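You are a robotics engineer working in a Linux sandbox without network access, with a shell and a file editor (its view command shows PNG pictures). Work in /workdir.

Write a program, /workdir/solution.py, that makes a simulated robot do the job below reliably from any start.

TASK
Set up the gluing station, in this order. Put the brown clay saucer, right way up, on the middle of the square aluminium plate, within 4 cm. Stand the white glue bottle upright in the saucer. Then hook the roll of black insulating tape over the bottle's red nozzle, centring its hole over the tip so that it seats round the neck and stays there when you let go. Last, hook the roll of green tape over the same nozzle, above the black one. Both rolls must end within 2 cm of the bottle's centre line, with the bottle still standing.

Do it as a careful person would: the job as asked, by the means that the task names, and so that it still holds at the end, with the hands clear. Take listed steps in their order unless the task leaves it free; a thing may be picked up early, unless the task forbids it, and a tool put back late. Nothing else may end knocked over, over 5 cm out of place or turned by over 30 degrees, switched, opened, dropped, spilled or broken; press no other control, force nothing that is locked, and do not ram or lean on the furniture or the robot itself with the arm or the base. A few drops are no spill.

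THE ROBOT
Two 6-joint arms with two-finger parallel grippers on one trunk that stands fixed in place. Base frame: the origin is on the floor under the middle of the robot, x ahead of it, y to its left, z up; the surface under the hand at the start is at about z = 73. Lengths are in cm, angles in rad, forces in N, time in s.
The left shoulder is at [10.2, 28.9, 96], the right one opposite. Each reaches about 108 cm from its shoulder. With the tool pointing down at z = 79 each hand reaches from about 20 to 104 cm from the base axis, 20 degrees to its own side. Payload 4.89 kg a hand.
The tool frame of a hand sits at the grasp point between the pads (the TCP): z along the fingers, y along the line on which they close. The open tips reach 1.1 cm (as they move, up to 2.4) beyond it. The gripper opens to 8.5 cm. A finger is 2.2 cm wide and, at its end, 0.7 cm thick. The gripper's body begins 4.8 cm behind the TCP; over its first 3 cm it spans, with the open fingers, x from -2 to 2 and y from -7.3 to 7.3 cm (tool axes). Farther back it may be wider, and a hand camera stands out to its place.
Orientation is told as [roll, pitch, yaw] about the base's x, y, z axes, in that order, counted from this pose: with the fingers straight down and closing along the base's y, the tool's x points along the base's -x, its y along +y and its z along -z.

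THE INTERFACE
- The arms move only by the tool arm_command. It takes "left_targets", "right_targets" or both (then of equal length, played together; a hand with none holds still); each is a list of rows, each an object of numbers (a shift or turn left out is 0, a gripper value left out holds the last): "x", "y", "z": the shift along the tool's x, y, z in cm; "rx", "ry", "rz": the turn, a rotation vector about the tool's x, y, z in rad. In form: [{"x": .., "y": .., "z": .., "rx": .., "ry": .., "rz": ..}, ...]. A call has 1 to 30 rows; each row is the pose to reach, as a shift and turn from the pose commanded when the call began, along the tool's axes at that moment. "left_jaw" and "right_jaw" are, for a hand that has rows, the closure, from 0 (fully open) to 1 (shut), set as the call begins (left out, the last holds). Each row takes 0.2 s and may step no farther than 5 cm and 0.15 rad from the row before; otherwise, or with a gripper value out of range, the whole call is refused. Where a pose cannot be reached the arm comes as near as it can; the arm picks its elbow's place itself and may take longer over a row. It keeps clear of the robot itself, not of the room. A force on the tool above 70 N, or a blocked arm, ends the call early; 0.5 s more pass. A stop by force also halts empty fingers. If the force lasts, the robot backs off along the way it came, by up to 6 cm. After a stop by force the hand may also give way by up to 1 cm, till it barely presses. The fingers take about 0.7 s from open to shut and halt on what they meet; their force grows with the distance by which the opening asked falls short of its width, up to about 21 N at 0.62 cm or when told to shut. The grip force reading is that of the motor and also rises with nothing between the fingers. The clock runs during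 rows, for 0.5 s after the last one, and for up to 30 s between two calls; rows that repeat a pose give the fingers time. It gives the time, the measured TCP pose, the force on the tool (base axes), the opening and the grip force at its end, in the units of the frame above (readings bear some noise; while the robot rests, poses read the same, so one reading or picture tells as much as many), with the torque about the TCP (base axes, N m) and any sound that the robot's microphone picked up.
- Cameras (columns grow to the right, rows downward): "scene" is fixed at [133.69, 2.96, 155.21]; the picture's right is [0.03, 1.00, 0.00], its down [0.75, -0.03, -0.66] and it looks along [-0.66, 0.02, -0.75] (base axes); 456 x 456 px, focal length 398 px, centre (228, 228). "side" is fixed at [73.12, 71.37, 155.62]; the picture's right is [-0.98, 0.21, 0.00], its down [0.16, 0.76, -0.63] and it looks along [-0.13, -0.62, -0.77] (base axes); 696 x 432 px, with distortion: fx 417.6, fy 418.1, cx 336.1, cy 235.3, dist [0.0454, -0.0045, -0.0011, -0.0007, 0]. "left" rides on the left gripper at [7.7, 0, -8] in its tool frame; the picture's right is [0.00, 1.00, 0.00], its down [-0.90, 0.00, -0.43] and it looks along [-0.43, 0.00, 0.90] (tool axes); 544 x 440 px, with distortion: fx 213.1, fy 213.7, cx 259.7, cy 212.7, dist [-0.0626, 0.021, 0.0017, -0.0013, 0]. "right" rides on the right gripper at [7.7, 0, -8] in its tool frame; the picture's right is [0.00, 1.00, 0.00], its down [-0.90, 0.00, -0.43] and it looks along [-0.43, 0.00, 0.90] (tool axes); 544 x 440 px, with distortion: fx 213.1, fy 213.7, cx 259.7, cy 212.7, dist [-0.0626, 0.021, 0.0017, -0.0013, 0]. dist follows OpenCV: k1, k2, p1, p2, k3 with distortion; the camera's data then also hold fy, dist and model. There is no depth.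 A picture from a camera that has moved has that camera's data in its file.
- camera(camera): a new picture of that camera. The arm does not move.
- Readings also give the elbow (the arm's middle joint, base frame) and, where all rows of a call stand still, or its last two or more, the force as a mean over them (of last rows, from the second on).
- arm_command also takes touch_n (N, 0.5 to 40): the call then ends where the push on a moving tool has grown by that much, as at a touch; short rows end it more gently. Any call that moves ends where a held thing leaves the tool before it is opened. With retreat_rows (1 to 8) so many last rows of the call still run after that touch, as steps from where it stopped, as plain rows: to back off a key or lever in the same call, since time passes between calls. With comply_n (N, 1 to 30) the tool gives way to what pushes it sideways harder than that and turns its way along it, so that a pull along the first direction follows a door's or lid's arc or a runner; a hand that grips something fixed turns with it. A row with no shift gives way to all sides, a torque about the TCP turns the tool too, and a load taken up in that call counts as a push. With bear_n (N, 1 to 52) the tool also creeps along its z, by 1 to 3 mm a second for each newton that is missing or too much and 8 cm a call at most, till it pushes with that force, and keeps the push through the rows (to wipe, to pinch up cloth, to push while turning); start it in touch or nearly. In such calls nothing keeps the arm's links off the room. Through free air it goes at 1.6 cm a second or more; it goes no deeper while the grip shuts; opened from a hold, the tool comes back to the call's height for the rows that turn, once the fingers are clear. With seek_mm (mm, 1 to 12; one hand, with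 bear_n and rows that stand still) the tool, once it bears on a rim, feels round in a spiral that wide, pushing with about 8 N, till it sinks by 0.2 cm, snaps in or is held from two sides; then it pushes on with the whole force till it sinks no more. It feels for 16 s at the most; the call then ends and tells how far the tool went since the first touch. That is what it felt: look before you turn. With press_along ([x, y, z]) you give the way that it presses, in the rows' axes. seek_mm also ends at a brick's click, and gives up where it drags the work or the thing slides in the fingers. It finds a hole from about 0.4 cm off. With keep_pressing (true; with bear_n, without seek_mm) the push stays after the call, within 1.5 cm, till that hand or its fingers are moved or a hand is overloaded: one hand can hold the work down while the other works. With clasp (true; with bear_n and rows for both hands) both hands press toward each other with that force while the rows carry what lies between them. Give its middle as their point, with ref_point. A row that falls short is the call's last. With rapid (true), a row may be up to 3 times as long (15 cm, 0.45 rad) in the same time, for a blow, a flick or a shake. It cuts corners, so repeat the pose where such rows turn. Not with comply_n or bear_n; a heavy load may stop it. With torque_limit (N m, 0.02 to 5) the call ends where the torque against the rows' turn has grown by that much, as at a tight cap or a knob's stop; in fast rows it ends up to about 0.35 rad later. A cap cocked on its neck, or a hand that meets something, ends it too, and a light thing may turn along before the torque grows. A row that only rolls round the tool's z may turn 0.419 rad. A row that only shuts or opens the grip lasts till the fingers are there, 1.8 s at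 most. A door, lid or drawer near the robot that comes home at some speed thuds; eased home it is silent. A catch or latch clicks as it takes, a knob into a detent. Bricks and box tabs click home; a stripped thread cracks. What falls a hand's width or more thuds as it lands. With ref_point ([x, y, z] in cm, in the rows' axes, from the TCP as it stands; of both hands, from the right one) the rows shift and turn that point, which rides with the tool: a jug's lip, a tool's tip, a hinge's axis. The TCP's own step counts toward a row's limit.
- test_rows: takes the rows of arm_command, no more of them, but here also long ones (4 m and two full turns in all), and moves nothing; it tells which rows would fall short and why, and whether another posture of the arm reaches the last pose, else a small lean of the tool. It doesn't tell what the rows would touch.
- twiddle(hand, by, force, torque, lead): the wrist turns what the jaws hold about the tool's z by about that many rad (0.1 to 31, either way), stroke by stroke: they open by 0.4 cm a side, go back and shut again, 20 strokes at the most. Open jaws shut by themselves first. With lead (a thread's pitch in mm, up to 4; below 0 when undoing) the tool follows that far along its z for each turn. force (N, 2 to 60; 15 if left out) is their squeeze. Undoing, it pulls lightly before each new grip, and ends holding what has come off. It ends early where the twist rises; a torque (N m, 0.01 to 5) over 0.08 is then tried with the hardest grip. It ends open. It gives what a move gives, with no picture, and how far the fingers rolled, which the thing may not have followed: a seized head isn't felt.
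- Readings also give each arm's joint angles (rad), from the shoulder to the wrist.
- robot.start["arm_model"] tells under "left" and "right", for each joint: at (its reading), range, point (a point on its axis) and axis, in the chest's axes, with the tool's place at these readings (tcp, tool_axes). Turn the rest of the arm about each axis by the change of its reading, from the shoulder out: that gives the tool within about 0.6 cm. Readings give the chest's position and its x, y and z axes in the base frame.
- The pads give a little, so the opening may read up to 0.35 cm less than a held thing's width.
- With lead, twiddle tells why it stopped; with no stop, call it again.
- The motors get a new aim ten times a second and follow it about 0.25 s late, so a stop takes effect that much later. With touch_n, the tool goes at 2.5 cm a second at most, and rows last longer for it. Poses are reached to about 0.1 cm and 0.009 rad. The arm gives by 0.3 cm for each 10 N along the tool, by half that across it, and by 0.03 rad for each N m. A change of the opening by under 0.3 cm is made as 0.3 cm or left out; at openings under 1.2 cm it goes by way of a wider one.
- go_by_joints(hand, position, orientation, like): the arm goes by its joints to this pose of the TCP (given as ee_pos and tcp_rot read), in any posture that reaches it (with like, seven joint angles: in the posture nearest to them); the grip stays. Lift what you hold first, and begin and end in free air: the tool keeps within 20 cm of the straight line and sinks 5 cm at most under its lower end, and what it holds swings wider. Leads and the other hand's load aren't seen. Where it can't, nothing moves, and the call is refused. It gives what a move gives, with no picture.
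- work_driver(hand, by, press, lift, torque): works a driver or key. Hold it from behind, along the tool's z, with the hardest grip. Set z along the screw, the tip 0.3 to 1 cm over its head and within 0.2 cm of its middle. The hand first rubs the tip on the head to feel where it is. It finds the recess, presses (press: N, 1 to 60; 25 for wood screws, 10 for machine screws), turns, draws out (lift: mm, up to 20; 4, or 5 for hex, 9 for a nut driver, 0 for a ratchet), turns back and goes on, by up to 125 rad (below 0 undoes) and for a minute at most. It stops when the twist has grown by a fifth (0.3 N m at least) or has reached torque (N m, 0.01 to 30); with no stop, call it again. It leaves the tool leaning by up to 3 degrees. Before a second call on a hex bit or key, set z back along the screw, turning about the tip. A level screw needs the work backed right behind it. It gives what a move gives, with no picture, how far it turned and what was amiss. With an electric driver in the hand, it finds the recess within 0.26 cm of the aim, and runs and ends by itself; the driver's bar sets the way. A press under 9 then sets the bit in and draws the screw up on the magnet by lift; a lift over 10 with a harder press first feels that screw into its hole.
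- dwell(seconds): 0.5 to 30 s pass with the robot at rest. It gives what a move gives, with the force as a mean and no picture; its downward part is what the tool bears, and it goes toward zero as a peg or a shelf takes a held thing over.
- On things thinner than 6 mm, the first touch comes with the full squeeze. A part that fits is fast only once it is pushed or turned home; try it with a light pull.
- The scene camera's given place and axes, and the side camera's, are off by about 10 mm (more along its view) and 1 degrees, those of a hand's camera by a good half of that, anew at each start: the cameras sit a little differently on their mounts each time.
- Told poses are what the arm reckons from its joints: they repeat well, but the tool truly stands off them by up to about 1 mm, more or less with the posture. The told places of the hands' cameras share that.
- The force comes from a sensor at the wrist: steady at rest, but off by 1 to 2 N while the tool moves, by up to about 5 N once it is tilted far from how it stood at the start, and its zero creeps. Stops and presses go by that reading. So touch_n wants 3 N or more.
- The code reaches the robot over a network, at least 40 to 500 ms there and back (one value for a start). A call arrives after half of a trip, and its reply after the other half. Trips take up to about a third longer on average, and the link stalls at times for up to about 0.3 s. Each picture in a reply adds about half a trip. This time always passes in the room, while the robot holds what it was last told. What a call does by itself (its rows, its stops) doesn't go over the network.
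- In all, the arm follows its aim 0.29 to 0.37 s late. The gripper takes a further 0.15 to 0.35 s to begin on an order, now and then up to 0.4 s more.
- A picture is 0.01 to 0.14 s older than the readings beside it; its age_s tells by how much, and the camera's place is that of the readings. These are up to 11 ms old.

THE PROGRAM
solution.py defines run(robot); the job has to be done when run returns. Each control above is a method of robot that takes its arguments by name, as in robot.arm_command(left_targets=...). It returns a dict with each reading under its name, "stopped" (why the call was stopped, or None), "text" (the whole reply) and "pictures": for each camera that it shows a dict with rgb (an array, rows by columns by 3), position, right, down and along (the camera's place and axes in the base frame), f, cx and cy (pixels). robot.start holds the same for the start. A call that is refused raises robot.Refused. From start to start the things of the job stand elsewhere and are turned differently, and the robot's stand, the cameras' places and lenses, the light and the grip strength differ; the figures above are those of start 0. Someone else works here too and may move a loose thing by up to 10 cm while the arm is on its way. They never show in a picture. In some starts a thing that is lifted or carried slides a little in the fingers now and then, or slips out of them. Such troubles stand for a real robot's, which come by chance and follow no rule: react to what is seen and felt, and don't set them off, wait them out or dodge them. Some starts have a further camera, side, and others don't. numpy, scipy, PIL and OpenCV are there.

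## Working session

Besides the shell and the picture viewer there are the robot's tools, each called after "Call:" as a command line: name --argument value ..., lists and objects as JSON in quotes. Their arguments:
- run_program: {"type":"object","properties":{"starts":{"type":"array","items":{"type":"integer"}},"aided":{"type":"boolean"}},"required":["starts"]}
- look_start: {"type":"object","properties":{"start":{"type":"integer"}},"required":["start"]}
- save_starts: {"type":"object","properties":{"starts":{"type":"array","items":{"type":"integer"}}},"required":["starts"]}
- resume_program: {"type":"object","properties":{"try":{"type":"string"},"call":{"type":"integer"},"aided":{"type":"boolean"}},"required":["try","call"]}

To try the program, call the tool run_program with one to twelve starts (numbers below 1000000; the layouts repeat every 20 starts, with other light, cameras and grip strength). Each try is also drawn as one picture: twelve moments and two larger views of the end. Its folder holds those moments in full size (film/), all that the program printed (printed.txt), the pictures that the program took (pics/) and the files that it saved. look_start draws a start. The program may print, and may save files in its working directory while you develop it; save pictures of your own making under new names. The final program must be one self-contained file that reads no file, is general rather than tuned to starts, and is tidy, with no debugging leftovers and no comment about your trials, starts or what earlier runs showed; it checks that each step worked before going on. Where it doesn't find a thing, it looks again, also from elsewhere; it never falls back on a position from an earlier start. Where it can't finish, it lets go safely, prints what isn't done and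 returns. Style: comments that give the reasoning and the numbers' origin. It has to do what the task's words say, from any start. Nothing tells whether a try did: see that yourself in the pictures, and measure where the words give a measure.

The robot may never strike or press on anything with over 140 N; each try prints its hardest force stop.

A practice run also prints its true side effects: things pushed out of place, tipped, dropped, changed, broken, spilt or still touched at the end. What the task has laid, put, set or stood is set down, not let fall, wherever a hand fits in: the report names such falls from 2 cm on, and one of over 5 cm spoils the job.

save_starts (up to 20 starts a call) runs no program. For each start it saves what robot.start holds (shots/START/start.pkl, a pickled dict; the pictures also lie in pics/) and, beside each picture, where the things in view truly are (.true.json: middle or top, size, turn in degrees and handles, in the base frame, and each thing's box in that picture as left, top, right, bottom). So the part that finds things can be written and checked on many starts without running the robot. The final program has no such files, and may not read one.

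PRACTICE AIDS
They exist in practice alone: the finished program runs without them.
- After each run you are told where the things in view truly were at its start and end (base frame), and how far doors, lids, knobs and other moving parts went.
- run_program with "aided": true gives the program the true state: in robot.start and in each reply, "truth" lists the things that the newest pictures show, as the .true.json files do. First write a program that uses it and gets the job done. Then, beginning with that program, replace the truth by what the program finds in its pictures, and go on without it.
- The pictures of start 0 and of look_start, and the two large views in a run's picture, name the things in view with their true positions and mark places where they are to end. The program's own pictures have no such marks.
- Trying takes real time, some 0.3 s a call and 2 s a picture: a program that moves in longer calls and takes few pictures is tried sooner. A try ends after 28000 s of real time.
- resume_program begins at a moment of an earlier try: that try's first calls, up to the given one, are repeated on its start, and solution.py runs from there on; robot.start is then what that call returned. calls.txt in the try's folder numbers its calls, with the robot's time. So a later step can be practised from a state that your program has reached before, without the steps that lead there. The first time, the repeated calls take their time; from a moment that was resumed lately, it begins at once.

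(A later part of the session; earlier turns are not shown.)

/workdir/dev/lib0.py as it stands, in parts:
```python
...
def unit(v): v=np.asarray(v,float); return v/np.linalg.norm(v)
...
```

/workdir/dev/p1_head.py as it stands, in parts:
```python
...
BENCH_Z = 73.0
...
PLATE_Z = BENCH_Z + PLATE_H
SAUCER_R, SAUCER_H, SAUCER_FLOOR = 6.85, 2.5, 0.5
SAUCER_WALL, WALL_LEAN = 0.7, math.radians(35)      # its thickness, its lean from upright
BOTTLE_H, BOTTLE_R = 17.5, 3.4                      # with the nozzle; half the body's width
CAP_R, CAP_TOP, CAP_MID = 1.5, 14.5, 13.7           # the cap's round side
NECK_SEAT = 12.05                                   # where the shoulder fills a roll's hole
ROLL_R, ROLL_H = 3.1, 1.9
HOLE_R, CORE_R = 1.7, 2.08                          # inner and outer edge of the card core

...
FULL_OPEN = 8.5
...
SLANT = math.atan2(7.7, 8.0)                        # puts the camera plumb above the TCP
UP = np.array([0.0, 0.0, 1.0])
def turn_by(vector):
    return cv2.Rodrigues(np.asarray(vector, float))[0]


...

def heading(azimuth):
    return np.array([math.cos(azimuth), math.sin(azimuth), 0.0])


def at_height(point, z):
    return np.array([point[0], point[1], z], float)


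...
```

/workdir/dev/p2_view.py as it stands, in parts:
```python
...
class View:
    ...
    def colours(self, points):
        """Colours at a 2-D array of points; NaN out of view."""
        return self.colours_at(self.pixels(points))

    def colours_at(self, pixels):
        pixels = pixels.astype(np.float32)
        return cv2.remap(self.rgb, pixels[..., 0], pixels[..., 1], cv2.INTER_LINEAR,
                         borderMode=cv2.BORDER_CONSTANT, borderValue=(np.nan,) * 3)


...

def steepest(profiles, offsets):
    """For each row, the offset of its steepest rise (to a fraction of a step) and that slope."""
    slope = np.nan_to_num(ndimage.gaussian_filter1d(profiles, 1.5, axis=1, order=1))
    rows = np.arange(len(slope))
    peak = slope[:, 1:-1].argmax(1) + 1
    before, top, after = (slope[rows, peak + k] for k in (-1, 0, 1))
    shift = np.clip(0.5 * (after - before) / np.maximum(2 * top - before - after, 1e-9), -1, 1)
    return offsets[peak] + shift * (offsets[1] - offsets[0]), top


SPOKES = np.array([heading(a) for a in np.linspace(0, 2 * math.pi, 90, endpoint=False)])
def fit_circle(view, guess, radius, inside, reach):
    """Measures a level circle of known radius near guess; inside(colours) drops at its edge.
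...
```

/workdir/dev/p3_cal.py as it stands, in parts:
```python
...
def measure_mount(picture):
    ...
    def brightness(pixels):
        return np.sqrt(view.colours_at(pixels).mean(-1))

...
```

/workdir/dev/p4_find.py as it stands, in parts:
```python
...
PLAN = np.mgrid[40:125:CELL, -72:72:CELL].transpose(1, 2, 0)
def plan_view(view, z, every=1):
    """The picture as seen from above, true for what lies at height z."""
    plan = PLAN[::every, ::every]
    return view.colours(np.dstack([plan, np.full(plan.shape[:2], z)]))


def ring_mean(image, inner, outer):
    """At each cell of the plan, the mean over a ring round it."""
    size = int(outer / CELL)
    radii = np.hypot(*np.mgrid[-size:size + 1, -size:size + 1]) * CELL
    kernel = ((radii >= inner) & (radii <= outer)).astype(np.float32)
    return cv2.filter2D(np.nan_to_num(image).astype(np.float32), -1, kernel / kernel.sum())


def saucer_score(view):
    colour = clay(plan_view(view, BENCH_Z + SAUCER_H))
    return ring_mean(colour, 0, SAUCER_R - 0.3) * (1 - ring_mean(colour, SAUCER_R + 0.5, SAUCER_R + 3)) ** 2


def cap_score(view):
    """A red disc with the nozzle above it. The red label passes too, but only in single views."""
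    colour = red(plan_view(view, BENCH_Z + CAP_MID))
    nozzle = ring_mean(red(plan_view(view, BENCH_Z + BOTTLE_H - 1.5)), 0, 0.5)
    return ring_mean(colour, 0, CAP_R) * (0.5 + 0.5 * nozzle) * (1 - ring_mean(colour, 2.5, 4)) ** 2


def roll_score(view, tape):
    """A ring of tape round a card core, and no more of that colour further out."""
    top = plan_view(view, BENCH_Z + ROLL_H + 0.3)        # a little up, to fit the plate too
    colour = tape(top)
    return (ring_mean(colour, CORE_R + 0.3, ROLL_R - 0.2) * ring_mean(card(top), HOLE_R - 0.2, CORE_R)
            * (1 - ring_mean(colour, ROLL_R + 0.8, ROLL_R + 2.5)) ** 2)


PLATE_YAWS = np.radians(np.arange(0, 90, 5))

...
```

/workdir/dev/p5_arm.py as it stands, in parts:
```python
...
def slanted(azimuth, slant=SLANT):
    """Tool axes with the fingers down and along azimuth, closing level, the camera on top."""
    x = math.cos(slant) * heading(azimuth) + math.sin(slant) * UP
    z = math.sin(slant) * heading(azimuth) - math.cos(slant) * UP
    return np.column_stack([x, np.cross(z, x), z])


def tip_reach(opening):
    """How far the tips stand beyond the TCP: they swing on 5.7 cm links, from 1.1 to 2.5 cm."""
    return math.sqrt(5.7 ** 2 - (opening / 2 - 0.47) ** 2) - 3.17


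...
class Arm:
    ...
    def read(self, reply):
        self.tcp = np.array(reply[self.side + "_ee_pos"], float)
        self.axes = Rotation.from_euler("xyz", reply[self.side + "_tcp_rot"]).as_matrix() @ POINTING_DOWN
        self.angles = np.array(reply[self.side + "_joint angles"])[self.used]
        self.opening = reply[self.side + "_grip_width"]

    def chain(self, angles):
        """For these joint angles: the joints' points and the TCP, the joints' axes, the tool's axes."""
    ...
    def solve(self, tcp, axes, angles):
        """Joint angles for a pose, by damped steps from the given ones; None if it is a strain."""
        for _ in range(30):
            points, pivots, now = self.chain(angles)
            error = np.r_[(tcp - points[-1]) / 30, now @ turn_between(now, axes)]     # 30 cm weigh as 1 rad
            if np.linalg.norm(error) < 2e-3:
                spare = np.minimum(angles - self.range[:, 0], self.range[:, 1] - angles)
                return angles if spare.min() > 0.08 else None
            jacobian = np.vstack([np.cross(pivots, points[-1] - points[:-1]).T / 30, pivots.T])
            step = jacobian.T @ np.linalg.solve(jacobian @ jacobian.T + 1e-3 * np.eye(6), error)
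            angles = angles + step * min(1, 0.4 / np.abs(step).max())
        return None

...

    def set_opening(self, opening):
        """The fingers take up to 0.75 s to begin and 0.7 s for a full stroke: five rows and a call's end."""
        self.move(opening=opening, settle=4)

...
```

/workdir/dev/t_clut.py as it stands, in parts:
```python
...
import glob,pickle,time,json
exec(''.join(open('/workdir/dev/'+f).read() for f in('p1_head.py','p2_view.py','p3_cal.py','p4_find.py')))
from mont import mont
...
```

View /workdir/view/ex.png

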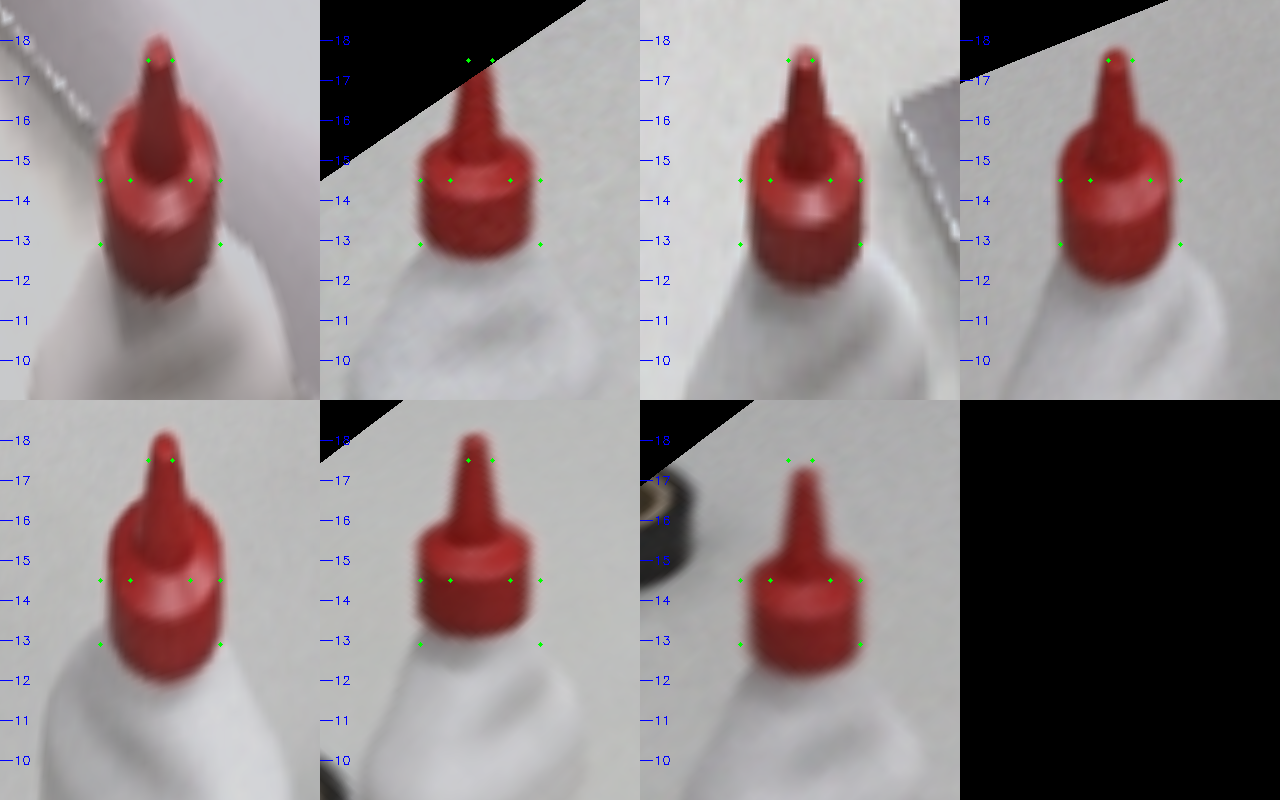

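```bash
cd /workdir/dev
python3 - <<'E'
import re
def sub(f,a,b):
    s=open(f).read(); assert s.count(a)==1,(f,a,s.count(a)); open(f,'w').write(s.replace(a,b))
sub('p1_head.py','CAP_R, CAP_TOP, CAP_MID = 1.5, 14.5, 13.7           # the cap\'s round side','CAP_R, CAP_TOP, CAP_MID = 1.45, 14.5, 13.7          # the cap\'s round side')
sub('p1_head.py','HOLE_R, CORE_R = 1.7, 2.08 ','HOLE_R, CORE_R = 1.7, 2.09 ')
sub('p1_head.py','''def heading(azimuth):''','''def unit(vectors):
    return vectors / np.maximum(np.linalg.norm(vectors, axis=-1, keepdims=True), 1e-9)


def heading(azimuth):''')
sub('p2_view.py','''def steepest(''','''def tan(rgb):
    """Unbounded, for edges: how yellow a colour is. Of what is near a core, only it is."""
    return rgb[..., :2].min(-1) - rgb[..., 2]


def dark(rgb):
    """Unbounded, for edges: black tape is darker still than the plate's reflections."""
    return -np.log(rgb.mean(-1) + 0.1)


def steepest(''')
s=open('p2_view.py').read()
s+='''

def outline_contrast(view, image, middles, axes, profile, width):
    """For many poses of a convex, round solid: how well the image drops at its outline, -1 to 1.

    The profile lists its circles as (height over the middle, radius). The outline's corners
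    are the points of those circles that lie farthest out, in 24 directions across the sight.
    """
    sight = unit(middles.mean(0) - view.place)
    right = unit(np.cross(view.axes[:, 1], sight))
    turns = np.linspace(0, 2 * math.pi, 24, endpoint=False)[:, None]
    outward = np.cos(turns) * right + np.sin(turns) * np.cross(sight, right)
    along = (axes @ outward.T)[..., None]
    across = outward - along * axes[:, None]
    reach = along * profile[:, 0] + np.linalg.norm(across, axis=-1, keepdims=True) * profile[:, 1]
    circles = profile[reach.argmax(-1)]
    corners = view.pixels(middles[:, None] + circles[..., :1] * axes[:, None] + circles[..., 1:] * unit(across))
    sides = np.roll(corners, -1, axis=1) - corners
    step = unit(sides[..., ::-1] * [1, -1]) * width
    drop = sum(np.tanh(4 * np.nan_to_num(sample(image, on - step) - sample(image, on + step)))
               for on in (corners + 0.25 * sides, corners + 0.75 * sides))
    return np.average(drop / 2, axis=1, weights=np.linalg.norm(sides, axis=-1) + 1e-6)


def fit_pose(views, guess, parts):
    """The middle and axis of a round thing that may lie any way, and how well its parts fit there.

    Outlines have many local optima, so a crowd of poses is bred: the best have offspring that
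    stray less and less, while the band in which the edge is sought narrows to 1.5 pixels.
    """
    random = np.random.default_rng(0)
    images = [(view, colour(view.rgb).astype(np.float32), np.array(profile, float))
              for view in views for profile, colour in parts]
    poses = np.r_[guess, 0, 0, 0] + random.normal(size=(2000, 6))
    for stray in 0.7 ** np.arange(11):
        poses[:, 3:] = unit(poses[:, 3:])
        scores = np.mean([outline_contrast(view, image, poses[:, :3], poses[:, 3:], profile, 1.5 + 3 * stray)
                          for view, image, profile in images], axis=0)
        scores[poses[:, 5] < -0.3] = -1                  # nothing lands on its head
        best = poses[np.argsort(-scores)[:16]]
        poses = best.repeat(25, axis=0) + random.normal(size=(400, 6)) * stray * [0.5, 0.5, 0.5, 0.2, 0.2, 0.2]
    return best[0, :3], best[0, 3:], scores.max()
'''
s=s.replace('''        return self.colours_at(self.pixels(points))

    def colours_at(self, pixels):
        pixels = pixels.astype(np.float32)
        return cv2.remap(self.rgb, pixels[..., 0], pixels[..., 1], cv2.INTER_LINEAR,
                         borderMode=cv2.BORDER_CONSTANT, borderValue=(np.nan,) * 3)
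''','''        return sample(self.rgb, self.pixels(points))


def sample(image, pixels):
    pixels = pixels.astype(np.float32)
    return cv2.remap(image, pixels[..., 0], pixels[..., 1], cv2.INTER_LINEAR,
                     borderMode=cv2.BORDER_CONSTANT, borderValue=(np.nan,) * 3)
''')
open('p2_view.py','w').write(s)
sub('p3_cal.py','view.colours_at(pixels)','sample(view.rgb, pixels)')
sub('p4_find.py','''PLATE_YAWS =''','''def locate_blob(views, colour, radius, allowed):
    """The middle of the best patch of this colour and size, at any height; or None.

    Less telling than the scores above, but it also finds a thing that has fallen over.
    """
    levels, votes = BENCH_Z + np.arange(2, BOTTLE_H + 3, 2), []
    for z in levels:
        plans = [colour(plan_view(view, z)) for view in views]
        scores = [ring_mean(plan, 0, radius) * (1 - ring_mean(plan, radius + 1.5, radius + 3.5)) ** 2 for plan in plans]
        # The second best view counts most, as one alone cannot tell the height.
        second, first = np.sort(scores, axis=0)[-2:]
        votes.append((second + 0.2 * first + 0.3 * sum(scores)) * (second > 0.08) * allowed)
    level, *cell = np.unravel_index(np.argmax(votes), np.shape(votes))
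    return at_height(PLAN[tuple(cell)], levels[level]) if np.max(votes) > 0 else None


PLATE_YAWS =''')
sub('p5_arm.py','''            if np.linalg.norm(error) < 2e-3:
''','''            if np.linalg.norm(error) < 2e-3:
                angles = np.r_[angles[:-1], math.remainder(angles[-1], 2 * math.pi)]
''')
sub('p5_arm.py','''    def set_opening(''','''    def swing(self, tcp, axes):
        """Poses that lead to this one by the way round for which the wrist has room."""
        angles = self.solve(tcp, axes, self.angles)
        if angles is None or abs(angles[-1] - self.angles[-1]) < 2:
            return [(tcp, axes)]
        return [((self.tcp + tcp) / 2, self.chain((self.angles + angles) / 2)[2]), (tcp, axes)]

    def set_opening(''')
E
cat > p6_things.py <<'E'


# ---------------------------------------------------------------- the things and their grasps

class Thing:
    """A thing of the job. All are gripped on a round part, so any azimuth of the hand will do.

    A stance is the hand's (azimuth, slant). foot is the middle of the thing's underside; if
    it leans, foot is where that would be were it turned upright about its middle.

    Each kind gives:
    outline        its (height, radius) steps, as an obstacle
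    middle         the height at which it is gripped
    mark           the height of the circle by which it is measured
    colour, blob   its colour and that patch's radius, to find it however it lies
    parts          its solids and their colours, for fit_pose
    least_score    below this its score is not believed
    in_pad         where its middle lies from the TCP when it is held (tool axes)
    gap, squeeze   the openings to come in with and to ask for in holding it. The full force
                   comes 0.62 cm short of its width; a little more makes a loss show clearly
    carry_z, pace  the height of its foot and the cm a row when it is carried
    tolerance      how far from its goal it may be left: half of what the task allows, or less
    """
    gap = FULL_OPEN
    height_doubt = 1.5                       # of a height that is measured by apparent size

    def __init__(self, name):
        self.name, self.foot, self.axis = name, None, UP
        self.done = False
        self.upset = False                   # since it was last measured, it may have fallen
        self.missed = []                     # azimuths at which a grasp failed

    def tilt(self):
        return math.acos(min(abs(self.axis[2]), 1))

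    def stances(self):
        """(cost, degrees inward of the arm's bearing, slant). At 0 the wrist is at its stop."""
        return [(abs(inward - 20) / 5, inward, SLANT) for inward in range(10, 101, 10)]

    def hand_axes(self, arm, stance):
        return slanted(*stance)

    def to_tcp(self, axes):
        """From its foot to the TCP, when a hand with these axes holds it."""
        return UP * self.middle - axes @ self.in_pad

    def way_out(self, axes):
        return UP

    def pose(self, arm, foot, stance, back=0.0):
        """The hand's pose for holding it at foot, or so many cm back along its way in."""
        axes = self.hand_axes(arm, stance)
        return foot + self.to_tcp(axes) + back * self.way_out(axes), axes

    def columns(self):
        return np.array([[*self.foot[:2], self.foot[2] + height, radius] for height, radius in self.outline])

    def spheres(self, foot):
        """Its lower edge, which is what would meet anything that stands on the bench."""
        ring = foot + UP + SPOKES[::6] * (self.outline[0][1] - 1)
        return np.column_stack([ring, np.ones(len(ring))])

    def measure(self, view, guess):
        """Its foot, from a near picture and a guess good to about 1 cm; None if it isn't there."""
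        centre, good = self.fit(view, guess + UP * self.mark)
        return centre - UP * self.mark if good else None


class Saucer(Thing):
    """Wider than the hand opens, it is pinched by its near wall, the tips half way down it."""
    outline, middle, mark = [(SAUCER_H, SAUCER_R)], SAUCER_H / 2, SAUCER_H
    colour, blob = staticmethod(clay), SAUCER_R
    parts = [([(-middle, SAUCER_R - 1.6), (middle - 0.4, SAUCER_R), (middle, SAUCER_R - 0.1)], clay)]
    least_score = 0.5
    in_pad = np.array([0, 0, tip_reach(SAUCER_WALL)])
    gap, squeeze = SAUCER_WALL + 1.6, 0.0
    carry_z, pace = PLATE_Z + 2.5, 2.5       # held by one side, it may droop
    tolerance = 2.0

    def score(self, view):
        return saucer_score(view)

    def fit(self, view, guess):
        centre, share = fit_circle(view, guess, SAUCER_R, clay, 1.5)
        return centre, share > 0.55          # the fingers may hide a third of the rim

    def stances(self):
        return [(abs(inward) / 5, inward, WALL_LEAN) for inward in range(-40, 71, 10)]

    def hand_axes(self, arm, stance):
        return slanted(*stance) @ turn_by(UP * arm.sign * math.pi / 2)

    def to_tcp(self, axes):
        ahead = unit(at_height(axes[:, 2], 0))
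        return super().to_tcp(axes) - 6.0 * unit(ahead - (ahead @ self.axis) * self.axis)

    def way_out(self, axes):
        return -axes[:, 2]


class Bottle(Thing):
    """Gripped by the cap, it hangs plumb; the pads' lower corners stay above the shoulder."""
    outline, middle, mark = [(NECK_SEAT + 2 * ROLL_H, BOTTLE_R), (BOTTLE_H, CAP_R)], CAP_MID, CAP_TOP
    colour, blob = staticmethod(red), 2.0
    parts = [([(-0.6, CAP_R), (0.9, CAP_R)], red), ([(0.9, 0.7), (BOTTLE_H - CAP_MID, 0.3)], red)]
    least_score = 0.45
    in_pad = np.array([-0.2, 0, tip_reach(2 * CAP_R) - 0.85])
    squeeze = 2 * CAP_R - 0.9
    carry_z, pace = PLATE_Z + 1.6, 2.0
    tolerance = 1.3                          # further out it would stand on the saucer's wall

    def score(self, view):
        return cap_score(view)

    def fit(self, view, guess):
        centre, share = fit_circle(view, guess, CAP_R, red, 1.0)
        return centre, share > 0.65


class Roll(Thing):
    """Gripped across its outside, which leaves the hole free; the pads' lower corners 0.3 cm up."""
    outline, middle, mark = [(ROLL_H, ROLL_R)], ROLL_H / 2, ROLL_H
    blob = ROLL_R
    in_pad = np.array([-0.65, 0, tip_reach(2 * ROLL_R) - 0.47])
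    squeeze = 2 * ROLL_R - 1.0
    carry_z, pace = PLATE_Z + 1.6, 3.0
    tolerance, height_doubt = 0.7, 0.3

    def __init__(self, name, colour, edge, least_score):
        super().__init__(name)
        self.colour, self.least_score = colour, least_score
        self.parts = [([(-self.middle, ROLL_R), (self.middle, ROLL_R)], edge), ([(self.middle, CORE_R)], tan)]

    def score(self, view):
        return roll_score(view, self.colour)

    def fit(self, view, guess):
        """The core's outer edge: first by its colour, then more sharply with its brightness too.

        The brightness is capped, or glare seen through the hole would make a stronger edge.
        """
        rough, _ = fit_circle(view, guess, CORE_R, tan, 1.0)
        centre, share = fit_circle(view, rough, CORE_R, lambda rgb: np.minimum(rgb[..., 0], 0.8) + tan(rgb), 0.3)
        tape = np.nan_to_num(self.colour(view.colours(centre + SPOKES[None] * (CORE_R + ROLL_R) / 2)))
        return centre, share > 0.65 and tape.mean() > 0.3
E
```

```text
(no output)
```

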